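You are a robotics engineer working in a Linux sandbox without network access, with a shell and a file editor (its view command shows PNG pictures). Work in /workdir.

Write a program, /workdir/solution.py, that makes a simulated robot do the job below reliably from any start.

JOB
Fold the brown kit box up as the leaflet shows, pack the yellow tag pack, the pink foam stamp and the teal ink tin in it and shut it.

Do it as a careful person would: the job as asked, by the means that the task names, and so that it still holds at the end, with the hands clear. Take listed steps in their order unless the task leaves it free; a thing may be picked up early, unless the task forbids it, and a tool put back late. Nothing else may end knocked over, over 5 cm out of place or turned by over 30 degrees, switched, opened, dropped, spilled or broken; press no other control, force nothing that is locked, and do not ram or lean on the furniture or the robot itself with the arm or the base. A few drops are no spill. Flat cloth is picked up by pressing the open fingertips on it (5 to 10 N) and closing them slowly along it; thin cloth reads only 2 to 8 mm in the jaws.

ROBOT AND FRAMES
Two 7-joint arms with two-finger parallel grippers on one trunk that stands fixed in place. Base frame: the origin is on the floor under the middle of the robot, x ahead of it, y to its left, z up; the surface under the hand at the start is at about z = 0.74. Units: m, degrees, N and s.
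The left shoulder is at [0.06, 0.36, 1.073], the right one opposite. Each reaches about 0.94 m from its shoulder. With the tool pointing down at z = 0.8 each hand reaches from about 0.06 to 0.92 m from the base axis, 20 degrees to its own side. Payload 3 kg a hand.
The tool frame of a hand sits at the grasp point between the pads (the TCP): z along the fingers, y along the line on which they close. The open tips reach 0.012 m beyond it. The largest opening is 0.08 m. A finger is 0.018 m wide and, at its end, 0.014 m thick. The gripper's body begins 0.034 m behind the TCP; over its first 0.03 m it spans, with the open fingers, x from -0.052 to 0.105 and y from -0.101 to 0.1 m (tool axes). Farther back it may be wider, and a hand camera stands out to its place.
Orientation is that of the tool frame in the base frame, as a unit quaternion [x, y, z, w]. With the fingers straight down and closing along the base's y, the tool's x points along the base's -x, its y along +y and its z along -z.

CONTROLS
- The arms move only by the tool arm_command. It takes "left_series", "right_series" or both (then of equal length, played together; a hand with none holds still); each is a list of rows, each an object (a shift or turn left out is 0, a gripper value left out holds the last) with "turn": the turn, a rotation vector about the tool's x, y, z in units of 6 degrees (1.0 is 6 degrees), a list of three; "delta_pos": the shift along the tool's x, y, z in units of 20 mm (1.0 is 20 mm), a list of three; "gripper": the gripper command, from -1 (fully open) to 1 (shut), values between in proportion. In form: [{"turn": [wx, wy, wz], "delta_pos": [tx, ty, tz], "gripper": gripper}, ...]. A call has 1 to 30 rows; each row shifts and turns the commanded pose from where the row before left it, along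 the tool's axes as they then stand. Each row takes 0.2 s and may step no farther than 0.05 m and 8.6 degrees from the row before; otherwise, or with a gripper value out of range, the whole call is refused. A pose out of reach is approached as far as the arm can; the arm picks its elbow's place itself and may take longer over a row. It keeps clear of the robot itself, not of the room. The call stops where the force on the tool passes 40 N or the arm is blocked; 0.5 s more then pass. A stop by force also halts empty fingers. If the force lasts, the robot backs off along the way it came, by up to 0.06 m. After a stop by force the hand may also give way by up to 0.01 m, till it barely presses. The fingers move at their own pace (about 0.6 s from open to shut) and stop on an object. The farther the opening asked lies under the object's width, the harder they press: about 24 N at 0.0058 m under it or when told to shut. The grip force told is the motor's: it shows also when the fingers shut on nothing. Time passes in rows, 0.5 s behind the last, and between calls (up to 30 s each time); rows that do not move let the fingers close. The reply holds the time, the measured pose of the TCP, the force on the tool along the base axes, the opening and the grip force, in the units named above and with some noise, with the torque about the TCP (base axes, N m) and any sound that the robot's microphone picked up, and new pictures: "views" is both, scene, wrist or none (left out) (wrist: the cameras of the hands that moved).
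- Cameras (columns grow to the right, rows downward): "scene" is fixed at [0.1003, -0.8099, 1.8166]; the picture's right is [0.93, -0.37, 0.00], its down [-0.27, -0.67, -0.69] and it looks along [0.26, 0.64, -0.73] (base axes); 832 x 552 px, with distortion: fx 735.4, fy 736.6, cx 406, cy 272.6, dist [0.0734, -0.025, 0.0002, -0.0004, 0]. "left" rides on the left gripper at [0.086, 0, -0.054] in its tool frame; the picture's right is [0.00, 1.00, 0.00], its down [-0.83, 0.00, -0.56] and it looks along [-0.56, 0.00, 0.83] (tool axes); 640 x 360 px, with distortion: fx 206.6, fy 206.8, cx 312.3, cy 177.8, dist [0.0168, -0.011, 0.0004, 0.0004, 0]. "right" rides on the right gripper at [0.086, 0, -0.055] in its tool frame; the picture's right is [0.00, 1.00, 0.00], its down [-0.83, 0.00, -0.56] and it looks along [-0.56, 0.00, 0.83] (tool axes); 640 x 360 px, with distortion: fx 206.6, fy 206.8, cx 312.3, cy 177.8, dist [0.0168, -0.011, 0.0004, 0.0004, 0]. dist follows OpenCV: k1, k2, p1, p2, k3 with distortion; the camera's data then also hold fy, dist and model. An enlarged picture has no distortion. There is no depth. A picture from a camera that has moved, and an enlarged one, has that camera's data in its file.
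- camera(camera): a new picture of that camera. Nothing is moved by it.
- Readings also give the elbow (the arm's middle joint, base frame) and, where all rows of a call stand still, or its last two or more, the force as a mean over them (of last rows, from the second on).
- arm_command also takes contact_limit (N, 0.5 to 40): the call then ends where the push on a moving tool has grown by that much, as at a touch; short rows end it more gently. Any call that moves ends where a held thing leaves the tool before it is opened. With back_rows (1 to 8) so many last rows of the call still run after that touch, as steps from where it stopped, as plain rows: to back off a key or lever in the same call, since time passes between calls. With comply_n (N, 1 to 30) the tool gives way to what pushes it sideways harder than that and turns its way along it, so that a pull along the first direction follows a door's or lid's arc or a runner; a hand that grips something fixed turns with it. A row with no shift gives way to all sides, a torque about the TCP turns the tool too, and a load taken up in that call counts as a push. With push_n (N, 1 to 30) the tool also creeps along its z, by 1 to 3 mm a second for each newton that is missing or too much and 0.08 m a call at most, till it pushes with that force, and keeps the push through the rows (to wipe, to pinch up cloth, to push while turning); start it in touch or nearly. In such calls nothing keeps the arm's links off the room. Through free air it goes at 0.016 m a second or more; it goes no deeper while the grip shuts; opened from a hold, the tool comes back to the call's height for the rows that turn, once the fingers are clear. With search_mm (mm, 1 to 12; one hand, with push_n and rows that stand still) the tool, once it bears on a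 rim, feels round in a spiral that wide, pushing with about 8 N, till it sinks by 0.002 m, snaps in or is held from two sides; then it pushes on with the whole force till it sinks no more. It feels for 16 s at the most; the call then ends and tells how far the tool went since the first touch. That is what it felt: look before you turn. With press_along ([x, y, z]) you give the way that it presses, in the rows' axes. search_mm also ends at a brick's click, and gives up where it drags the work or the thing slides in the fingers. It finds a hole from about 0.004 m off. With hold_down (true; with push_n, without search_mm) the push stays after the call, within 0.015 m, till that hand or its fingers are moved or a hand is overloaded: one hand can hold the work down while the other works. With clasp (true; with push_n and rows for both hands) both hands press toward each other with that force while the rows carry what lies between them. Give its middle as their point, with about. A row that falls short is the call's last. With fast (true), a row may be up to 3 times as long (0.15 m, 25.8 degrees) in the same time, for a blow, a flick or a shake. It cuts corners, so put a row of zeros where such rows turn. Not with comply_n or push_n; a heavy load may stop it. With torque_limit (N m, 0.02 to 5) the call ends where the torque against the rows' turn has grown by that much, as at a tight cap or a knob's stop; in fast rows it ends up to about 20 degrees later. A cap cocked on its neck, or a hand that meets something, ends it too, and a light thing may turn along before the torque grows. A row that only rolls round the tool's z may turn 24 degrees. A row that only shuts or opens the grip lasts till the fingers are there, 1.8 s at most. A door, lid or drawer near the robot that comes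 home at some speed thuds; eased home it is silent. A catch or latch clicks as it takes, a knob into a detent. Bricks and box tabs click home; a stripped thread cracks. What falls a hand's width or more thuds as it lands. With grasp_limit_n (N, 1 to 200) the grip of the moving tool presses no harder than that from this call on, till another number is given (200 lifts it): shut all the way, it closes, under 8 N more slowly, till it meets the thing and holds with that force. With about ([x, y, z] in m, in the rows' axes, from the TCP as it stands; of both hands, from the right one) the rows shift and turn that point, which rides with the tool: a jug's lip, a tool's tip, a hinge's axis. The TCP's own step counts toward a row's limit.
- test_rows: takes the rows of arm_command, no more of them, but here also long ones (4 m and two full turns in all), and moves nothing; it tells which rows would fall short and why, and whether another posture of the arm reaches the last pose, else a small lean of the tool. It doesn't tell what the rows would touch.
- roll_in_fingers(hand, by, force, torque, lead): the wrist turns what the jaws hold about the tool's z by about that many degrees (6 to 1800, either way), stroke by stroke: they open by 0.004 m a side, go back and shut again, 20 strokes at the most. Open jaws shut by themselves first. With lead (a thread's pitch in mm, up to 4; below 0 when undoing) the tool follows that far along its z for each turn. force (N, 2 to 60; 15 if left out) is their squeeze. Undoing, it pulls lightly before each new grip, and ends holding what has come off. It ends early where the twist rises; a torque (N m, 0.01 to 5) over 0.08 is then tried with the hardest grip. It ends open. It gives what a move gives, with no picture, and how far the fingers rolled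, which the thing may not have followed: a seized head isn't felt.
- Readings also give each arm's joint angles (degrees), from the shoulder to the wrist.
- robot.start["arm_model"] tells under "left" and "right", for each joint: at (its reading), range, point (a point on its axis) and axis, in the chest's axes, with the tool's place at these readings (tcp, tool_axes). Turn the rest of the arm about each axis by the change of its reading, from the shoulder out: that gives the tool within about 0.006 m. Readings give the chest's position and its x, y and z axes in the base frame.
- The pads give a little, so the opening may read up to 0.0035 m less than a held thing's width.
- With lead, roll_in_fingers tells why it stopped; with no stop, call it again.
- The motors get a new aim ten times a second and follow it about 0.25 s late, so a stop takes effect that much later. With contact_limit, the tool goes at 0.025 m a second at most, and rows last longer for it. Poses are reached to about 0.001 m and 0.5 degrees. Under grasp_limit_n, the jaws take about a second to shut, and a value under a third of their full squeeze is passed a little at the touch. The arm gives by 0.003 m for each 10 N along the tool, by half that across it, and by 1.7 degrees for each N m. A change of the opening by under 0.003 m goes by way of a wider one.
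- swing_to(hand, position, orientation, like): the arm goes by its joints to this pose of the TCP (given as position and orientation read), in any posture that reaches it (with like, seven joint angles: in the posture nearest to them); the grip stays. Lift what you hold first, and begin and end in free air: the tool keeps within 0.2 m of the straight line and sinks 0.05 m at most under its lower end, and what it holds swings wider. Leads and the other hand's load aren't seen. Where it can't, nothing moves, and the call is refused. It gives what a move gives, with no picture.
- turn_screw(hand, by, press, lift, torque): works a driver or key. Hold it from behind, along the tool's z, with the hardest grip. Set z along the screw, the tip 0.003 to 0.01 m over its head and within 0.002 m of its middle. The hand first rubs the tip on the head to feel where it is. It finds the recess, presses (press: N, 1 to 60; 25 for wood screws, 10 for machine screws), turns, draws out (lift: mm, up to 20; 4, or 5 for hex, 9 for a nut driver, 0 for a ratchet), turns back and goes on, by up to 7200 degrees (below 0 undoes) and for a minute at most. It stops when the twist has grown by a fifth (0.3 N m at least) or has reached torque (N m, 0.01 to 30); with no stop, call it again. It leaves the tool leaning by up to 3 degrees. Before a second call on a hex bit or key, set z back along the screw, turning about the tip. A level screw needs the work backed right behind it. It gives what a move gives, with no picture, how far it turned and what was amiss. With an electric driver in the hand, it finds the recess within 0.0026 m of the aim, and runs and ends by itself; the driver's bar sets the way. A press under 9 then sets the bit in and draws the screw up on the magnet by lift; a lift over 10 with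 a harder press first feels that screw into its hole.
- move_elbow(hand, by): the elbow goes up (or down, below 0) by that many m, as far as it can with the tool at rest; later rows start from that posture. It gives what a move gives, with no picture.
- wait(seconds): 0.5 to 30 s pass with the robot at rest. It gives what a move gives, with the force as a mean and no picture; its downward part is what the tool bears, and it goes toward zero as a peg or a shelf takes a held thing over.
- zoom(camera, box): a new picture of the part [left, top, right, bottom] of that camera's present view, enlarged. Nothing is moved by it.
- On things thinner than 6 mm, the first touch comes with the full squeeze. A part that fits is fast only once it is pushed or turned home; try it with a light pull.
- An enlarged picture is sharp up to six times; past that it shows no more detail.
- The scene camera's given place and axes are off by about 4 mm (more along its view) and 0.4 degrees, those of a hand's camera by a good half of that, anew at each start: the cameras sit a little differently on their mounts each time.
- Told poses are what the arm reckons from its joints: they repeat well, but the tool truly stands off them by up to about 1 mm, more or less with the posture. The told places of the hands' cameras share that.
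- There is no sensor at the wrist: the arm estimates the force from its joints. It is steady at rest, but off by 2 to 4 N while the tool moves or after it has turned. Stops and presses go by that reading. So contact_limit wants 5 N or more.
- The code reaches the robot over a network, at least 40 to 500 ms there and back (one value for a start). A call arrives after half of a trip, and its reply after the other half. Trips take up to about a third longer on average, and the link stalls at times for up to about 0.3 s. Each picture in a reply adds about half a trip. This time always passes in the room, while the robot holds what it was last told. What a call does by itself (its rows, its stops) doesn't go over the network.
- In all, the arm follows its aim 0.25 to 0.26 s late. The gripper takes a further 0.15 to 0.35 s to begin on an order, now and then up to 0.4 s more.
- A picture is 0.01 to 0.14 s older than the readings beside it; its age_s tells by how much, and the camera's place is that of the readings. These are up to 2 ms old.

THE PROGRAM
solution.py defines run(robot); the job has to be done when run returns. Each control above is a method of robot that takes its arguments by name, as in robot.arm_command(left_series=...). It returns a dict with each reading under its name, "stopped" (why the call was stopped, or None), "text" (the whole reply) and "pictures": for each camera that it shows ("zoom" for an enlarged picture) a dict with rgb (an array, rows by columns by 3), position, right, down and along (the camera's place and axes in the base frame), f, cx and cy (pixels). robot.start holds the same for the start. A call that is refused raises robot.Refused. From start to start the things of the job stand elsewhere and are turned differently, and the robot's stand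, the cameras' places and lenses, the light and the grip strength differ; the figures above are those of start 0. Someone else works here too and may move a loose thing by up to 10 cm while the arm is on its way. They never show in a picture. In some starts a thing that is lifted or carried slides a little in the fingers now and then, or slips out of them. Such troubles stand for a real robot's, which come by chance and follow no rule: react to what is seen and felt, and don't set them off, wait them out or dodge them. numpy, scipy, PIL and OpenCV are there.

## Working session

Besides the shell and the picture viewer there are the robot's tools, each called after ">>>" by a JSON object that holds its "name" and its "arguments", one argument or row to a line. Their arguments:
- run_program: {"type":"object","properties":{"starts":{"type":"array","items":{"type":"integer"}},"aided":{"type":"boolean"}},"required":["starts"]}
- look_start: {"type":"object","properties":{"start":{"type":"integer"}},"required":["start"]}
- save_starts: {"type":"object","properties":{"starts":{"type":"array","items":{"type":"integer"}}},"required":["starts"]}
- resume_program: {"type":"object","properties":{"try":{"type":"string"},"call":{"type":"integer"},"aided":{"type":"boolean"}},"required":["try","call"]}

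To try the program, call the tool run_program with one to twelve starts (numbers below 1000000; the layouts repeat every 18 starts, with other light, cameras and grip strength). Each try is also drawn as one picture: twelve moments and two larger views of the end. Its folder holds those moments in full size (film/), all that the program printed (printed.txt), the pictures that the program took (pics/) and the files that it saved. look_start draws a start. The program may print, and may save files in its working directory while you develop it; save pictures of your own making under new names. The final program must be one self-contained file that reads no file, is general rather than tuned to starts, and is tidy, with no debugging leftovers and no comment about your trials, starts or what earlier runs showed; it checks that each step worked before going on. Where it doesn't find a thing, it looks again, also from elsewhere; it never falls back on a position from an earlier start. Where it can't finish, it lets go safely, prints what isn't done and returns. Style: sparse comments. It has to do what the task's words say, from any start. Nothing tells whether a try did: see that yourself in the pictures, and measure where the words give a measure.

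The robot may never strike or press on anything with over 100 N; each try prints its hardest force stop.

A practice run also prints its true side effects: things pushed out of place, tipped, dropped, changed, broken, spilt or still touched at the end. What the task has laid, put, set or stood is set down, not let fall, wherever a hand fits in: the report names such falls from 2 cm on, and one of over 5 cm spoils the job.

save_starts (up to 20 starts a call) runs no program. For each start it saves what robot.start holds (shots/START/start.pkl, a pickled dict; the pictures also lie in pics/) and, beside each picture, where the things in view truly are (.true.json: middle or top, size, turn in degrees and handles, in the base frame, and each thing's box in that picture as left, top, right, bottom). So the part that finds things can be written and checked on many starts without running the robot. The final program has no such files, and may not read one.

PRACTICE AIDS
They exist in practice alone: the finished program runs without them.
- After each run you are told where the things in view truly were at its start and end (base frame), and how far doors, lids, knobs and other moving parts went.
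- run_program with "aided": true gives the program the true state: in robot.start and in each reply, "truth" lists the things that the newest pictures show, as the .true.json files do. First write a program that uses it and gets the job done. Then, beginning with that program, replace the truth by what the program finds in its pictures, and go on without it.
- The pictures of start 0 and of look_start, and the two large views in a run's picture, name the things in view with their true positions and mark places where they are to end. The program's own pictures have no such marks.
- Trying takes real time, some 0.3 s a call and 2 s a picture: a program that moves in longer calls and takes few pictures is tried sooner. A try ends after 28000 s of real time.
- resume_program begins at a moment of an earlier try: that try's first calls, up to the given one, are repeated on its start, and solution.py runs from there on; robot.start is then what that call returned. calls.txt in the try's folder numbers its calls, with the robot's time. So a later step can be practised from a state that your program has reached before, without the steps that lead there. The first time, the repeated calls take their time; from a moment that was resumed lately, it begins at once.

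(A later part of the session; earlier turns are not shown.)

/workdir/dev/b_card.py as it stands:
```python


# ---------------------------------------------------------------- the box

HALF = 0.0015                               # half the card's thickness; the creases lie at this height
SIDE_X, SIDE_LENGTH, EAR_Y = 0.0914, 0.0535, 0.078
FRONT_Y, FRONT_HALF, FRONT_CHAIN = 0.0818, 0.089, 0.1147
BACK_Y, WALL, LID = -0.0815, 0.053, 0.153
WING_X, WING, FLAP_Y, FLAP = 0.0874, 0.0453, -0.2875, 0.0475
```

View /tmp/s.png

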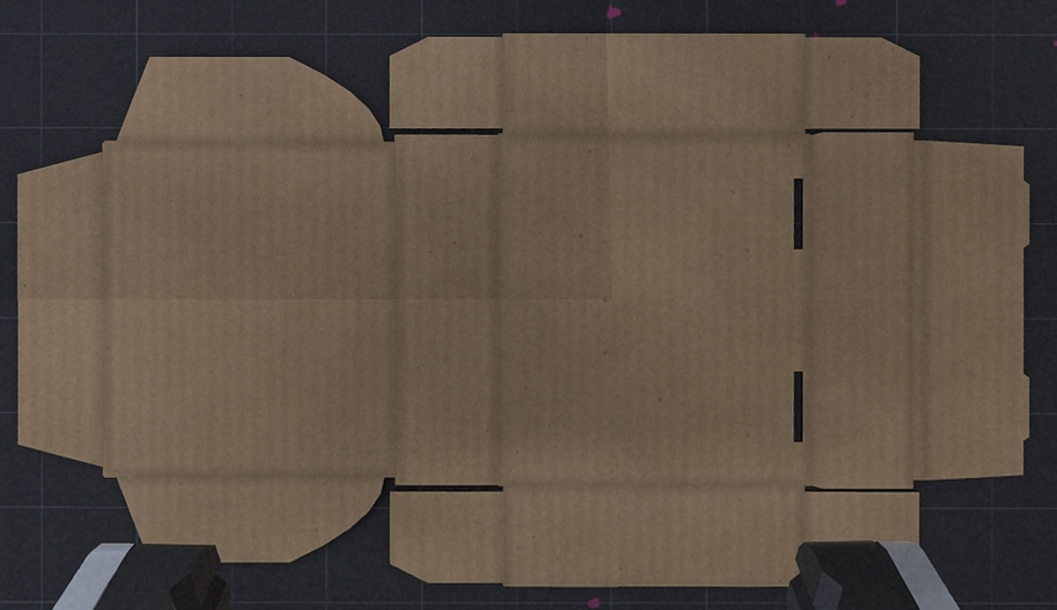

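```bash
cd /workdir/dev; ls -la; wc -l *.py; cat mka.sh mk.sh; cat a_base.py
```

```text
total 216
drwxr-xr-x 3 agent agent  4096 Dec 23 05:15 .
drwxr-xr-x 8 agent agent  4096 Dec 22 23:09 ..
-rw-r--r-- 1 agent agent  9477 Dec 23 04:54 a_base.py
-rw-r--r-- 1 agent agent  2686 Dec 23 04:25 aid.py
-rw-r--r-- 1 agent agent   449 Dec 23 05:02 all.py
-rw-r--r-- 1 agent agent  6593 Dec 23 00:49 arm.py
-rw-r--r-- 1 agent agent   393 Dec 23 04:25 b_card.py
-rw-r--r-- 1 agent agent 22437 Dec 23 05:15 c_steps.py
-rw-r--r-- 1 agent agent  5751 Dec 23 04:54 d_pack.py
-rw-r--r-- 1 agent agent  4909 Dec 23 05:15 e_job.py
-rw-r--r-- 1 agent agent  1507 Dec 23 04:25 eyes_true.py
-rw-r--r-- 1 agent agent  7230 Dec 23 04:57 fake.py
-rw-r--r-- 1 agent agent  9168 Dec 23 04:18 lib0.py
-rw-r--r-- 1 agent agent   775 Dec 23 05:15 log.txt
-rw-r--r-- 1 agent agent  1638 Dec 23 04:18 m.py
-rwxr-xr-x 1 agent agent   164 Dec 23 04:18 mk.sh
-rwxr-xr-x 1 agent agent   106 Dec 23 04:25 mka.sh
drwxr-xr-x 2 agent agent  4096 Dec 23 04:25 old
-rw-r--r-- 1 agent agent  5714 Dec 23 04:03 pk.py
-rw-r--r-- 1 agent agent  4395 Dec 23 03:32 plan.py
-rw-r--r-- 1 agent agent  2486 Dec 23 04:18 rec.py
-rw-r--r-- 1 agent agent  1181 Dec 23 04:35 recs.py
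-rw-r--r-- 1 agent agent  1602 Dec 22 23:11 rect.py
-rw-r--r-- 1 agent agent  2488 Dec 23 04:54 scan.py
-rw-r--r-- 1 agent agent   614 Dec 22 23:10 sheet.py
-rw-r--r-- 1 agent agent 20066 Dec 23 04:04 st.py
-rw-r--r-- 1 agent agent 20192 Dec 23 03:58 st_ok_shut.py
-rw-r--r-- 1 agent agent  1460 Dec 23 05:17 t.py
-rw-r--r-- 1 agent agent   573 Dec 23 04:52 tx.py
-rw-r--r-- 1 agent agent  1124 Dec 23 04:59 var.py
-rw-r--r-- 1 agent agent   367 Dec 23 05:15 views.py
   206 a_base.py
    29 aid.py
     8 all.py
   107 arm.py
     9 b_card.py
   434 c_steps.py
   114 d_pack.py
   104 e_job.py
    24 eyes_true.py
   105 fake.py
   154 lib0.py
    24 m.py
    79 pk.py
    65 plan.py
    53 rec.py
    21 recs.py
    30 rect.py
    33 scan.py
    14 sheet.py
   273 st.py
   274 st_ok_shut.py
    15 t.py
     7 tx.py
    19 var.py
     7 views.py
  2208 total
#!/bin/bash
/workdir/dev/mk.sh a_base.py b_card.py c_steps.py d_pack.py e_job.py aid.py eyes_true.py "$@"
#!/bin/bash
# FROM=048_start3 mk.sh files...
cd /workdir/dev; (cat "$@"; echo "_FROM = '$FROM'"; cat rec.py) > ../solution.py; python3 -m py_compile ../solution.py
"""Fold the kit box, pack the three items and shut it.

Most poses are given in the box frame: origin under the middle of the box's base, on the work board;
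X toward the far side, Y toward the front wall, Z up. Lengths in m, angles in degrees.
"""
from collections import namedtuple

import cv2
import numpy as np
from scipy.optimize import least_squares
from scipy.spatial.transform import Rotation

HANDS = ("left", "right")
SIDE = {"left": 1, "right": -1}
EX, EY, EZ = np.eye(3)
BOARD_Z = 0.746
TIP = 0.0123                                # fingertips beyond the TCP
FINGER, HALF_FINGER = 0.0137, 0.0085        # a fingertip's thickness and half width
OPEN = 0.08
SWIVEL = {"left": 0, "right": 36}           # the right elbow stands out, so that the forearms clear each other


class Hitch(Exception):
    """A step did not go as meant."""


# ---------------------------------------------------------------- poses

Pose = namedtuple("Pose", "tip R width")    # tip: the middle between the fingertips


def rot(axis, deg):
    return Rotation.from_rotvec(np.asarray(axis, float) * np.radians(deg)).as_matrix()


def sincos(deg):
    return np.sin(np.radians(deg)), np.cos(np.radians(deg))


def heading(R):
    return np.degrees(np.arctan2(R[1, 0], R[0, 0]))


def arc(start, end, step=7):
    return np.linspace(start, end, int(abs(end - start) / step) + 2)[1:]


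def facing(azimuth, lean=0):
    """Fingers down, the camera toward the azimuth, the hand leaning to the camera's side."""
    return rot(EZ, azimuth) @ rot(EY, lean) @ np.diag([1.0, -1.0, -1.0])


def outward(hand, lean, roll=0, twist=0):
    """Closing along X and leaning away from the other hand."""
    return rot(EZ, twist) @ rot(EY, roll) @ facing(90 * SIDE[hand], lean)


def touch(point, R, width=None, spot=(0, 0, 0)):
    """The pose that puts a spot of the fingers (tool axes, from the tips' middle) on a point."""
    return Pose(np.array(point, float) - R @ np.array(spot, float), R, width)


def moved(pose, dx=0.0, dy=0.0, dz=0.0, width=None):
    return Pose(pose.tip + (dx, dy, dz), pose.R, pose.width if width is None else width)


def above(pose, dz):
    return moved(pose, dz=dz)


# ---------------------------------------------------------------- arms

class Rig:
    """Moves the hands through poses of the box frame."""

    def __init__(self, robot):
        self.robot, self.reply = robot, robot.start
        self.origin, self.axes = np.array([0, 0, BOARD_Z]), np.eye(3)
        self.aim = {hand: self.tcp(hand) for hand in HANDS}
        self.heard = ""

    def call(self, name, **args):
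        try:
            reply = getattr(self.robot, name)(**args)
        except self.robot.Refused as refusal:
            raise Hitch(f"{name} was refused: {refusal}") from refusal
        self.reply = {**self.reply, **reply}
        self.heard += "".join(line for line in reply["text"].splitlines() if line.startswith("heard"))
        return reply

    def tcp(self, hand):
        return np.array(self.reply[hand + "_position"]), Rotation.from_quat(self.reply[hand + "_orientation"]).as_matrix()

    def width(self, hand):
        return self.reply[hand + "_width"]

    def force(self, hand):
        return self.axes.T @ self.reply[hand + "_force"]

    def to_box(self, p, R):
        return Pose(self.axes.T @ (p + TIP * R[:, 2] - self.origin), self.axes.T @ R, None)

    def to_base(self, pose):
        R = self.axes @ pose.R
        return self.origin + self.axes @ pose.tip - TIP * R[:, 2], R

    def aimed(self, hand):
        return self.to_box(*self.aim[hand])

    def measured(self, hand):
        return self.to_box(*self.tcp(hand))

    def rows(self, ways, step, turn):
        """Rows that take the hands through their ways in step with each other."""
        rows, at = {hand: [] for hand in ways}, dict(self.aim)
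        for i in range(max(map(len, ways.values()))):
            legs = {}
            for hand, way in ways.items():
                pose = way[min(i, len(way) - 1)]
                p, R = self.to_base(pose)
                legs[hand] = (p - at[hand][0], Rotation.from_matrix(at[hand][1].T @ R).as_rotvec(degrees=True), pose.width)
            count = max(max(np.linalg.norm(shift) / step, np.linalg.norm(spin) / turn) for shift, spin, _ in legs.values())
            count = max(1, int(np.ceil(count - 1e-6)))
            for hand, (shift, spin, width) in legs.items():
                p, R = at[hand]
                for _ in range(count):
                    row = {"delta_pos": (R.T @ shift / count / 0.02).tolist(), "turn": (spin / count / 6).tolist()}
                    if width is not None:
                        row["gripper"] = float(np.clip(1 - 2 * width / OPEN, -1, 1))
                    rows[hand].append(row)
                    R = R @ Rotation.from_rotvec(spin / count, degrees=True).as_matrix()
                at[hand] = (p + shift, R)
        return rows, at

    def go(self, left=None, right=None, step=0.04, turn=8.0, hold=0, **options):
        """Each hand follows its pose or list of poses; then it rests for `hold` rows."""
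        ways = {hand: way if isinstance(way, list) else [way] for hand, way in zip(HANDS, (left, right)) if way is not None}
        rows, end = self.rows(ways, step, turn)
        series = {hand + "_series": way + [{"delta_pos": [0, 0, 0]}] * hold for hand, way in rows.items()}
        for first in range(0, len(next(iter(series.values()))), 30):
            reply = self.call("arm_command", **{name: way[first:first + 30] for name, way in series.items()}, **options)
            short = [line for line in reply["text"].splitlines() if "short by" in line]
            if reply["stopped"] or short:
                self.aim.update({hand: self.tcp(hand) for hand in (HANDS if reply["stopped"] else ways)})
                raise Hitch(reply["stopped"] or short[0])
        self.aim = end
        for hand in ways:  #D
            if np.linalg.norm(self.tcp(hand)[0] - end[hand][0]) > 0.0025 + 0.0005 * np.linalg.norm(self.force(hand)):  #D
                print("MISS", getattr(self.robot, "i", 0), hand, ((self.measured(hand).tip - self.aimed(hand).tip) * 1000).round(1), self.force(hand).round())  #D

    def wait(self, seconds):
        self.call("wait", seconds=seconds)

    def release(self, hand, width):
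        """Stop pressing, then open."""
        self.go(**{hand: self.measured(hand)})
        self.go(hold=2, **{hand: moved(self.aimed(hand), width=width)})

    def chain(self, hand, joints):
        """The TCP, the tool's axes and the elbow's outward swivel at these joint angles (chest axes)."""
        model = self.robot.start["arm_model"][hand]
        R, t, points = np.eye(3), np.zeros(3), []
        for point, axis, change in zip(np.array(model["point"]), model["axis"], np.subtract(joints, model["at"])):
            points.append(R @ point + t)
            turn = rot(axis, change)
            R, t = R @ turn, R @ (point - turn @ point) + t
        reach, elbow = points[4] - points[0], points[3] - points[0]
        across = np.cross(EZ, reach)
        swivel = np.arctan2(SIDE[hand] * elbow @ across, elbow @ np.cross(reach / np.linalg.norm(reach), across))
        return R @ model["tcp"] + t, R @ np.array(model["tool_axes"]).T, np.degrees(swivel)

    def swivel(self, hand):
        return self.chain(hand, self.reply[hand + "_joint angles"])[2]

    def swing_elbow(self, hand, swivel):
        """Take the posture with this swivel; the hand must be well clear."""
        now = np.array(self.reply[hand + "_joint angles"])
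        p, R, _ = self.chain(hand, now)
        low, high = np.array(self.robot.start["arm_model"][hand]["range"]).T

        def error(joints):
            p2, R2, swivel2 = self.chain(hand, joints)
            return np.r_[5 * (p2 - p), Rotation.from_matrix(R2.T @ R).as_rotvec(), np.radians(swivel2 - swivel)]

        guess = np.clip([30 - swivel, 10 + swivel / 2, 1.5 * swivel, now[3], -0.7 * swivel, now[5], now[6]], low + 1, high - 1)
        like = least_squares(error, guess, bounds=(low, high), max_nfev=40).x
        p, R = self.aim[hand]
        reply = self.call("swing_to", hand=hand, position=p.tolist(), orientation=Rotation.from_matrix(R).as_quat().tolist(), like=like.tolist())
        if reply["stopped"]:
            self.aim = {h: self.tcp(h) for h in HANDS}
            raise Hitch(reply["stopped"])

    def settle(self, hand, swivel=None, clear=False):
        """In free air: draw the reckoned aim toward the reading, since rows are relative, and set the elbow."""
        (p, R), (p2, R2) = self.aim[hand], self.tcp(hand)
        weight = 1 if np.linalg.norm(p2 - p) > 0.002 else 0.5
        self.aim[hand] = p + weight * (p2 - p), Rotation.from_matrix([R, R2]).mean([1 - weight, weight]).as_matrix()
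        swivel, now = SWIVEL[hand] if swivel is None else swivel, self.swivel(hand)
        twisted = abs(self.reply[hand + "_joint angles"][2] - 1.5 * swivel) > 70
        if clear and (twisted or now < swivel - 20):
            self.swing_elbow(hand, swivel)
        elif abs(now - swivel) > 6 and abs(now) > 12:
            self.call("move_elbow", hand=hand, by=float(0.3 * (sincos(swivel)[1] - sincos(now)[1]) + 0.02 * (swivel == 0)), **({"deg": swivel + 8 * np.sign(now) * (swivel == 0)} if getattr(self.robot, "fake", 0) is True else {}))
        else:  #D
            return  #D
        print("elbow", hand, round(now), round(self.swivel(hand)), np.round(self.reply[hand + "_joint angles"][:3]))  #D
```

```bash
cd /workdir/dev; cat b_card.py; cat c_steps.py
```

```text
# ---------------------------------------------------------------- the box

HALF = 0.0015                               # half the card's thickness; the creases lie at this height
SIDE_X, SIDE_LENGTH, EAR_Y = 0.0914, 0.0535, 0.078
FRONT_Y, FRONT_HALF, FRONT_CHAIN = 0.0818, 0.089, 0.1147
BACK_Y, WALL, LID = -0.0815, 0.053, 0.153
WING_X, WING, FLAP_Y, FLAP = 0.0874, 0.0453, -0.2875, 0.0475


# ---------------------------------------------------------------- folding

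def fingertip(hand, side, point, lean, roll, outer=False, back=0.0, twist=0):
    """The open hand with the low edge of its +X (side 1) or -X finger on a point."""
    spot = (HALF_FINGER, SIDE[hand] * side * (OPEN / 2 + FINGER * outer), -back)
    return touch(point, outward(hand, lean, roll, twist), OPEN, spot)


def behind_wall(hand, side, hinge, length, y, angle, roll, lean, inset=0.002, below=0.008):
    """The outer finger's pad behind a side wall or wing that stands at this angle."""
    s, c = sincos(angle)
    r, back = (length - inset, below) if angle + roll <= 90 else (length - 0.011, 0)
    return fingertip(hand, side, (side * (hinge + r * c + HALF * s), y, HALF + r * s - HALF * c), lean, side * roll, back=back)


def scoop(pad):
    """The way of a pad that presses on an overhanging edge and lifts it to 45 degrees."""
    return [pad(angle, roll, inset=inset, below=below) for angle, roll, below, inset in
            ((0, 8, .003, .005), (5, 15, .004, .005), (10, 20, .005, .004), (20, 20, .007, .003), (30, 20, .008, .002), (45, 20, .008, .002))]


def pinch(hand, side, y, z=0.03, width=None, lean=12, out=0.0):
    return touch((side * (SIDE_X + out), y, z), outward(hand, lean), width)


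def ear_pose(hand, side, angle, gap=0.0, out=0.0):
    """Shut fingers behind an ear of the hand's own end."""
    s, c = sincos(angle)
    along, normal = np.array([-side * s, SIDE[hand] * c]), np.array([side * c, SIDE[hand] * s])
    clear = FINGER * abs(normal[0]) + HALF_FINGER * abs(normal[1]) + HALF + gap
    x, y = np.array([side * (SIDE_X + out), SIDE[hand] * EAR_Y]) + 0.045 * along + clear * normal
    return touch((x, y, 0.028), outward(hand, 15 if hand == "left" else 20), 0.0)


def fork(x, y, z, roll, width, spot):
    """The left hand closing along Y."""
    return touch((x, y, z), rot(EX, -roll) @ facing(180), width, spot)


def behind_end(x, hinge_y, length, angle, gap=0.0, deep=0.009, inset=0.011):
    """The shut right hand behind a panel that points to -Y when it lies flat."""
    s, c = sincos(angle)
    r, back = (length + gap, deep) if angle <= 65 else (length - inset, 0)
    return touch((x, hinge_y - r * c - HALF * s, HALF + r * s - HALF * c), outward("right", 25), 0.0, (-HALF_FINGER, 0, -back))


def on_lid(lid, x, r, depth, wall=90):
    """The point r along the lid from its hinge and `depth` toward its inside."""
    s, c = sincos(lid + wall - 90)
    hinge = np.array([x, BACK_Y - WALL * sincos(wall)[1], HALF + WALL * sincos(wall)[0]])
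    return hinge + r * np.array([0, s, c]) + depth * np.array([0, c, -s])


def on_wing(angle):
    s, c = sincos(angle)
    return WING_X + 0.027 * c + HALF * s, 0.027 * s - HALF * c


def vee(lid, wing, r=0.114, wall=90, roll=None, x=None):
    """The open right hand: one fingertip on the lid, the other on the far wing."""
    wing_x, depth = on_wing(wing)
    s, c = sincos(lid + wall - 90)
    inward = np.array([0, c, -s])
    roll = np.degrees(np.arcsin((depth + 0.0027) / OPEN)) if roll is None else roll
    R = facing(-90, np.clip(82 - lid, 18, 48)) @ rot(EX, -roll)
    off = HALF + HALF_FINGER * abs(inward @ R[:, 0]) + FINGER * max(0, inward @ R[:, 1])
    return touch(on_lid(lid, wing_x - OPEN * sincos(roll)[1] if x is None else x, r, -off, wall), R, OPEN, (0, OPEN / 2, 0))


def poke(lid, wing, out=0.0):
    """The shut left hand with a corner of its tips on the near wing."""
    R = facing(170, 23)
    x, depth = on_wing(wing)
    corner = max(((a, b, 0) for a in (-HALF_FINGER, HALF_FINGER) for b in (-FINGER, FINGER)), key=lambda spot: R[0] @ spot)
    return touch(on_lid(lid, -x - out, 0.122, depth), R, 0.0, corner)


def on_flap(lid, flap):
    """The shut left hand on the flap's outside, no lower than just over the front wall."""
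    s, c = sincos(flap - 90)
    root, point = on_lid(lid, -0.035, LID + HALF, 0), on_lid(lid, -0.035, LID + HALF - 0.038 * s, 0.038 * c)
    point = root + (point - root) * min(1, (root[2] - 0.0675) / (root[2] - point[2]))
    return touch(point, outward("left", 27), 0.0, (-HALF_FINGER, 0, 0))


class Folder:
    """The leaflet's steps. Each starts with the hands above the box and leaves them free."""

    def __init__(self, rig, eyes):
        self.rig, self.eyes, self.go = rig, eyes, rig.go

    def farness(self):
        return np.clip((self.rig.origin[0] - 0.46) / 0.18, 0, 1)

    def hold_side(self, hand, side, y, lean):
        """Pinch a side wall and press the box on the board by it."""
        def at(z, width, out=0.0):
            return {hand: pinch(hand, side, y, z, width, lean, out)}
        self.go(**at(0.09, 0.05, 0.006))
        self.rig.settle(hand)
        self.go(**at(0.03, 0.05, 0.006))
        self.go(hold=3, **at(0.03, 0.0))
        self.go(step=0.004, **at(0.026, None))
        log(self.rig, "held %s" % self.rig.width(hand), "Ls Rs")  #D
        if not 0.0012 < self.rig.width(hand) < 0.006:
            raise Hitch("the side wall is not between the fingers")

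    def let_go(self, hand, width=0.03):
        self.rig.release(hand, width)
        self.go(**{hand: above(self.rig.aimed(hand), 0.07)})

    def shove(self, distance):
        """Push the flat blank toward the robot, away from the leaflet and out over the board's edge."""
        R = facing(180, 11)

        def both(dx, z):
            return {"left": touch((FRONT_HALF + dx, 0.156, z), R, 0.0, (HALF_FINGER, 0, 0)),
                    "right": touch((WING_X + WING + dx, -0.254, z), R, 0.0, (HALF_FINGER, 0, 0))}
        self.go(**both(0.007, 0.1))
        self.rig.settle("left")
        self.go(**both(0.007, 0.008))
        self.go(step=0.002, hold=1, **both(0.007, 0.0005))
        self.go(step=0.008, **both(-distance, 0.0005))
        log(self.rig, "pushed", "")  #D
        self.go(**both(0.007 - distance, 0.1))
        self.rig.origin = self.rig.origin - distance * self.rig.axes[:, 0]

    def far_side(self):
        """Pressing the overhanging edge tips the far edge up for the other hand."""
        far = self.farness()
        lean, roll = 8 + 8 * far, 20 - 6 * far

        def pad(angle, roll, **where):
            return behind_wall("left", 1, SIDE_X, SIDE_LENGTH, 0.04, angle, roll, 15 + 10 * far, **where)
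        press = fingertip("right", -1, (-0.138, -0.04, -0.007), lean, -6.2, outer=True)
        ready = pad(14, roll - 5, inset=-0.010, below=0.009)
        self.go(left=[above(ready, 0.06), above(ready, 0.008)], right=[above(press, 0.06), above(press, 0.016)])
        self.go(left=ready, right=press, step=0.002, hold=1)
        log(self.rig, "seesaw", "Ls Rs")  #D
        self.go(left=pad(14, roll - 5, inset=0.003, below=0.009), step=0.003)
        self.go(right=fingertip("right", 1, (-0.044, -0.04, -0.007), lean, 2), step=0.002, turn=1.5, hold=1)
        log(self.rig, "hold", "Ls Rs")  #D
        self.go(left=[pad(a, roll, inset=0.003) for a in arc(14, 45)], step=0.004, turn=3)
        self.go(left=[pad(a, np.interp(a, (45, 100), (roll, 20))) for a in arc(45, 156)], step=0.01)
        log(self.rig, "top", "Ls Rs")  #D
        self.rig.wait(5)
        self.go(left=[pad(a, 20) for a in arc(156, 80, 12)], step=0.02)

    def near_side(self):
        def pad(angle, roll, **where):
            return behind_wall("right", -1, SIDE_X, SIDE_LENGTH, -0.06, angle, roll, 8 + 8 * self.farness(), **where)
        pin = fingertip("left", -1, (0.022, 0.058, -0.009), 18, -12, outer=True, twist=-10)
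        ready = pad(0, 8, inset=-0.008, below=0.003)
        self.go(left=[above(pin, 0.08), above(pin, 0.015)], right=[above(ready, 0.06), above(ready, 0.008)])
        self.go(left=pin, right=ready, step=0.002, hold=1)
        log(self.rig, "pin", "Ls Rs")  #D
        self.go(right=scoop(pad), step=0.003, turn=3)
        log(self.rig, "45", "Ls Rs")  #D
        self.go(right=[pad(a, 20) for a in arc(45, 156)], step=0.01)
        log(self.rig, "top", "Ls Rs")  #D
        self.rig.wait(5)
        self.go(right=[pad(a, 20) for a in arc(156, 80, 12)], step=0.02)

    def ear(self, hand, side, top, out=0.0):
        """Bend an ear well past square, so that it springs back to square."""
        ready = ear_pose(hand, side, -35, gap=0.005)
        self.go(**{hand: [above(ready, 0.06), ready]})
        self.go(step=0.012, **{hand: [ear_pose(hand, side, a, out=out * max(0, a - 90) / (top - 90)) for a in arc(-35, top, 10)]})
        log(self.rig, "top", "Lfe Rfe" if hand == "left" else "Lbe Rbe")  #D
        self.rig.wait(4)
        back = [ear_pose(hand, side, a) for a in arc(top, 70, 15)]
        self.go(step=0.02, **{hand: back + [above(back[-1], 0.06)]})

    def front_ears(self):
        self.hold_side("right", 1, -0.04, 12)
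        if self.eyes.angle["near front ear"] < 70:
            self.ear("left", -1, 145, out=0.005)
        if self.eyes.angle["far front ear"] < 70:
            self.ear("left", 1, 145)
        self.let_go("right")

    def front_wall(self):
        """Raise the front wall, roll its top and the inner wall over the ears and click the tabs home."""
        angle = self.eyes.angle

        def astride(y, z, roll, width=0.044):
            return fork(-0.05, y, z, roll, width, (0, 0.022, 0))
        self.hold_side("right", 1, -0.04, 12)
        if angle["wall top"] + angle["inner wall"] < 60:
            self.roll_over(angle["front wall"] + (angle["wall top"] + angle["inner wall"]) / 2)
        else:
            self.right_curl(angle["front wall"])
        log(self.rig, "over", "Lfe Rfe Fw Wt Iw")  #D
        self.go(left=[astride(*at) for at in ((.0865, .046, 18), (.0855, .040, 15), (.085, .034, 12), (.085, .028, 8),
                                             (.085, .022, 4), (.085, .016, 0), (.1, .014, 0))], step=0.003, turn=3)
        log(self.rig, "down", "Lfe Rfe Fw Wt Iw")  #D
        self.latch()
        self.rig.release("left", 0.024)
        self.go(left=[fork(-0.05, 0.078, 0.07, 0, None, (0, 0, 0)), fork(-0.04, 0.14, 0.09, 0, None, (0, 0, 0))])
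        self.let_go("right")

    def roll_over(self, start):
        """Stand the straight strip of front wall and inner wall up and bend it over the ears."""
        def behind(x, angle, gap=0.0):
            s, c = sincos(angle)
            r, back = (FRONT_CHAIN + gap, 0.013) if angle <= 68 else (FRONT_CHAIN - 0.013, 0)
            return fork(x, FRONT_Y + r * c + HALF * s, HALF + r * s - HALF * c, 22, 0.0, (0, -FINGER, -back))

        def under(gap):
            return fork(0.06, 0.199 + gap, 0.046, 22, 0.0, (0, -FINGER, -0.013))

        def over(angle):
            s, c = sincos(angle)
            r = 0.05 - 0.006 * angle / 62
            return fork(-0.05, FRONT_Y - r * s + HALF * c, HALF + WALL + r * c + HALF * s, 20, 0.044, (0, -0.022 - FINGER, 0))
        self.go(left=above(under(0.018), 0.08))
        self.rig.settle("left")
        if start < 25:
            self.go(left=under(0.016), right=pinch("right", 1, -0.04, 0.068, lean=19), step=0.01)
            log(self.rig, "lifted", "Fw Wt Iw")  #D
            self.go(left=under(-0.002), step=0.004)
            self.go(left=behind(0.06, 23, -0.002), right=pinch("right", 1, -0.04, 0.026), step=0.004, hold=1)
            log(self.rig, "lowered", "Fw Wt Iw")  #D
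        else:
            self.go(left=[under(0.016), behind(0.06, 23, -0.002)], step=0.02)
        self.go(left=[behind(0.06, a) for a in arc(23, 70, 5)], step=0.01)
        self.go(left=[behind(-0.05, a) for a in (70, *arc(70, 90, 5))], step=0.02)
        self.go(left=over(0), hold=3)
        self.go(left=[over(a) for a in arc(0, 62, 6)] + [fork(-0.05, 0.0875, 0.054, 20, 0.044, (0, 0.022, 0))], step=0.008)

    def right_curl(self, start):
        """Stand up a front wall whose inner wall is already bent over."""
        def behind(angle, gap=0.0, width=OPEN):
            s, c = sincos(angle)
            r = WALL + 0.002 + gap
            return fork(-0.05, FRONT_Y + r * c + 0.003 * s, HALF + r * s, 20, width, (0, width / 2, -0.009))
        start = min(start, 65)
        self.go(left=[above(behind(start, 0.015), 0.06), behind(start, 0.015)])
        self.go(left=[behind(a) for a in (start, *arc(start, 90))], step=0.006)
        self.go(left=[behind(90, width=width) for width in arc(OPEN, 0.044, 0.004)], hold=2)

    def latch(self):
        """Squeeze the two walls together and press on their top; rocking lifts the tabs on their way over the base."""
        rig = self.rig

        def squeeze(roll, z=0.0135, width=0.0):
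            return fork(-0.05, 0.0782, z, roll, width, (0, 0, 0))
        rig.heard = ""
        for _ in range(3):
            self.go(left=squeeze(-2), hold=5, grasp_limit_n=200)
            log(rig, "squeeze %s %s" % (rig.width("left"), rig.heard), "Fw Wt Iw")  #D
            if rig.width("left") < 0.005:
                raise Hitch("the front wall is not between the fingers")
            for _ in range(5):
                if rig.width("left") > 0.0105:
                    self.go(left=[squeeze(6)] * 3 + [squeeze(-1)], turn=2, hold=1)
                    log(rig, "rock %s %s" % (rig.width("left"), rig.heard), "Fw Wt Iw")  #D
            self.go(left=squeeze(0), hold=3, grasp_limit_n=7)
            self.go(left=squeeze(0, 0.001), step=0.002, hold=4)
            log(rig, "palm %s %s" % (rig.width("left"), rig.heard), "Fw Wt Iw")  #D
            self.go(left=squeeze(0, 0.008), hold=3, grasp_limit_n=200)
            log(rig, "firm %s %s" % (rig.width("left"), rig.heard), "Fw Wt Iw")  #D
            if "click" in rig.heard:
                return
            self.go(left=squeeze(0, width=0.02), hold=3)

    def back_ears(self):
        self.hold_side("left", 1, 0.05, 15)
        if self.eyes.angle["near back ear"] < 75:
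            self.ear("right", -1, 158)
        if self.eyes.angle["far back ear"] < 75:
            self.ear("right", 1, 160)
        self.let_go("left")

    def carry(self, hand, side, origin, yaw):
        """Slide the box to a place on the board by a side wall."""
        self.hold_side(hand, side, *((0.05, 15) if hand == "left" else (-0.04, 12)))
        held = self.rig.measured(hand)
        self.go(**{hand: above(held, 0.001)})
        self.rig.origin, self.rig.axes = origin, rot(EZ, yaw)
        self.go(step=0.015, turn=2, **{hand: [above(held, 0.001), held]})
        self.let_go(hand)

    def far_wing(self):
        roll = 20 - 4 * self.farness()

        def pad(angle, roll, **where):
            return behind_wall("right", 1, WING_X, WING, -0.26, angle, roll, 18, **where)

        def press(z, roll):
            return fingertip("left", -1, (-0.130, -0.198, z), 6, roll, outer=True, twist=30)
        ready = pad(16, roll - 5, inset=-0.010, below=0.009)
        self.go(left=above(press(-0.008, -6.2), 0.11), right=above(ready, 0.08))
        for hand in HANDS:
            self.rig.settle(hand)
        self.go(left=above(press(-0.008, -6.2), 0.016), right=above(ready, 0.008))
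        self.go(left=press(-0.008, -6.2), right=ready, step=0.002, hold=1)
        log(self.rig, "seesaw", "Lid Lw Rw")  #D
        self.go(right=pad(16, roll - 5, inset=0.003, below=0.009), step=0.003)
        self.go(left=press(-0.004, 2), step=0.002, turn=1.5, hold=1)
        log(self.rig, "hold", "Lid Lw Rw")  #D
        self.go(right=[pad(a, roll, inset=0.003) for a in arc(16, 45)], step=0.004, turn=3)
        self.go(right=[pad(a, roll) for a in arc(45, 102)], step=0.01)
        log(self.rig, "top", "Lid Lw Rw")  #D
        self.rig.wait(4)
        self.go(right=[pad(a, roll) for a in arc(102, 48, 12)], step=0.02)

    def pin_lid(self):
        pin = fingertip("right", -1, (0.0, -0.283, -0.010), 22, -8, outer=True, twist=-15)
        self.go(right=above(pin, 0.07))
        self.rig.settle("right")
        self.go(right=above(pin, 0.015))
        self.go(right=pin, step=0.002, hold=1)
        log(self.rig, "pin", "Lid Lw Rw")  #D

    def near_wing(self):
        def pad(angle, roll, lean=2, **where):
            return behind_wall("left", -1, WING_X, WING, -0.192, angle, roll, lean, **where)
        ready = pad(0, 8, inset=-0.008, below=0.003)
        self.pin_lid()
        self.go(left=[above(ready, 0.10), above(ready, 0.008)])
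        self.go(left=[ready] + scoop(pad), step=0.003, turn=3)
        log(self.rig, "45", "Lid Lw Rw")  #D
        self.go(left=[pad(a, 20, 10) for a in arc(45, 106)], step=0.01)
        log(self.rig, "top", "Lid Lw Rw")  #D
        self.rig.wait(4)
        self.go(left=[pad(a, 20, 7) for a in arc(106, 48, 12)], step=0.02)

    def start_flap(self):
        """Lift the lid by its near wing to get under the flap."""
        def on_near_wing(z, width, roll=0):
            return touch((-WING_X, -0.2, z), outward("left", 7, roll), width)

        def behind(angle, gap=0.0):
            return behind_end(-0.052, FLAP_Y, FLAP, angle, gap)
        self.pin_lid()
        self.go(left=[on_near_wing(0.10, 0.07), on_near_wing(0.007, 0.07)])
        self.go(left=on_near_wing(0.007, 0.0), hold=3)
        log(self.rig, "pinched %s" % self.rig.width("left"), "Lid Rw Fl")  #D
        lifted = self.rig.aimed("right")
        self.go(right=[above(lifted, 0.02), moved(lifted, 0, -0.05, 0.03, width=0.0), above(behind(20, 0.02), 0.01)])
        self.go(left=on_near_wing(0.03, None), right=behind(20, 0.02), step=0.006)
        self.go(right=behind(20, 0.002), step=0.004)
        log(self.rig, "under", "Lid Rw Fl")  #D
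        self.go(left=on_near_wing(-0.003, None, 3), right=behind(20, -0.002), step=0.003, hold=1)
        log(self.rig, "lowered", "Lid Rw Fl")  #D
        self.go(right=[behind(a, -0.002) for a in arc(20, 60, 5)] + [behind(a) for a in arc(60, 88, 5)], step=0.005)
        self.go(right=[behind(a) for a in arc(88, 66, 10)] + [behind(40, 0.012)], step=0.01)
        self.let_go("left", 0.06)

    def crease_flap(self):
        def behind(angle, gap=0.0):
            return behind_end(-0.052, FLAP_Y, FLAP, angle, gap)
        self.hold_side("left", -1, 0.05, 15)
        self.go(right=[above(behind(35, 0.014), 0.06), behind(35, 0.014)])
        self.go(right=[behind(a) for a in arc(35, 160)], step=0.008)
        log(self.rig, "top", "Lid Fl")  #D
        self.rig.wait(4)
        self.go(right=[behind(a) for a in arc(150, 75, 12)] + [behind(50, 0.015)], step=0.02)
        self.let_go("left")

    def back_wall(self):
        """Tip the box to get under the lid's end, then raise the lid and with it the back wall."""
        def behind(angle, gap=-0.001):
            return behind_end(-0.083, BACK_Y, WALL + LID + HALF, angle, gap, 0.013, 0.013)

        def bend(lid, wall=90):
            return touch(on_lid(lid, -0.083, 0.141, -HALF, wall), outward("right", 25), 0.0, (-HALF_FINGER, 0, 0))
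        self.hold_side("left", -1, 0.05, 15)
        self.go(right=[above(behind(6.5, 0.035), 0.08), above(behind(6.5, 0.035), 0.02), behind(6.5, 0.018)])
        self.go(left=pinch("left", -1, 0.05, 0.05, lean=21), step=0.006, turn=2)
        self.go(right=behind(6.5, 0.002), step=0.004)
        log(self.rig, "under", "Bw Lid")  #D
        self.go(left=pinch("left", -1, 0.05, 0.024, lean=15), right=behind(7), step=0.003, turn=1.5, hold=1)
        log(self.rig, "lowered", "Bw Lid")  #D
        self.go(right=[behind(a) for a in arc(7, 90, 4)] + [bend(a) for a in arc(0, 27, 5)], step=0.015)
        log(self.rig, "top", "Bw Lid Lbe Rbe")  #D
        self.rig.wait(4)
        self.go(right=[bend(np.interp(a, (50, 90), (8, 27)), a) for a in arc(90, 30, 8)], step=0.03)
        self.let_go("left")

    def shut(self):
        """Squeeze the wings inward while the lid comes down, tuck the flap in and press the lid home."""
        rig = self.rig

        def on_front(z):
            return touch((-0.05, 0.083, z), outward("left", 18), 0.0, (HALF_FINGER, 0, 0))

        def raising(wall):
            return vee(np.interp(wall, (50, 90), (8, 20)), 35, np.interp(wall, (60, 90), (0.122, 0.114)), wall)

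        def pressing(lid, r=0.105):
            return vee(lid, 90, r, roll=-5, x=0.02)

        def squeezing(stations):
            return {"left": [poke(*at) for at in stations], "right": [vee(*at) for at in stations]}
        self.go(left=[on_front(0.08), on_front(0.064)], right=[moved(raising(25), 0, -0.02, 0.1), raising(25)], hold=1)
        self.go(left=on_front(0.046), step=0.003)
        stage(rig, "shut1", Bw=90, Lid=30)  #D
        self.go(right=[raising(a) for a in arc(25, 90, 8)] + [vee(a, 35) for a in (26, 32, 37)], step=0.025)
        log(rig, "up", "Bw Lid Lw Rw")  #D
        rig.wait(3)
        self.go(right=[vee(a, 35) for a in (32, 27)], step=0.012)
        self.go(left=[on_front(0.066), touch((-0.14, 0.06, 0.10), rot(EZ, 160) @ rot(EY, 12) @ rot(EZ, -160) @ facing(140), 0.0),
                      poke(27, 35, 0.02), poke(27, 35)])
        stage(rig, "shut2", Lw=105, Rw=105)  #D
        self.go(**squeezing([(27, wing) for wing in arc(35, 113, 8)]))
        log(rig, "squeezed", "Bw Lid Lw Rw")  #D
        stage(rig, "shut3", Lid=45)  #D
        self.go(step=0.01, **squeezing([(lid, 113) for lid in arc(27, 58, 2)]))
        log(rig, "58", "Bw Lid Lw Rw")  #D
        stage(rig, "rel", Lid=58, Lw=90, Rw=90)  #D
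        way = squeezing([(58, wing) for wing in arc(113, 65, 10)])
        self.go(left=way["left"] + [poke(58, 65, 0.02)], right=way["right"] + [pressing(58, 0.114)])
        log(rig, "rel", "Bw Lid Lw Rw")  #D
        stage(rig, "ramp")  #D
        rig.settle("right")
        self.go(left=[touch((-0.135, 0.06, 0.10), facing(130, 6), 0.0), touch((-0.10, 0.115, 0.09), facing(95, 12), 0.0),
                      moved(on_flap(66, 90), dy=0.03)], right=[pressing(58, 0.114), pressing(62, 0.11), pressing(66)])
        self.eyes.locate(["left"])
        stage(rig, "tuck", Lid=66, Fl=104)  #D
        self.go(left=moved(on_flap(66, 90), dy=0.008), right=pressing(66))
        self.go(left=on_flap(66, 106), step=0.004)
        log(rig, "tuck", "Lid Lw Rw Fl")  #D
        self.go(left=[on_flap(a, 106) for a in arc(66, 77, 1.5)], right=[pressing(a + 1) for a in arc(66, 77, 1.5)], step=0.01)
        log(rig, "77", "Lid Lw Rw Fl")  #D
        tucked = rig.aimed("left")
        self.go(left=[moved(tucked, dy=0.02), moved(tucked, dy=0.06, dz=0.04)])
        stage(rig, "home", Lid=85)  #D
        self.go(right=[pressing(a) for a in arc(79, 93, 2)], step=0.01, hold=15)
        log(rig, "home", "Bw Lid Lw Rw Fl")  #D
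        self.go(right=above(rig.aimed("right"), 0.02), step=0.004)
```

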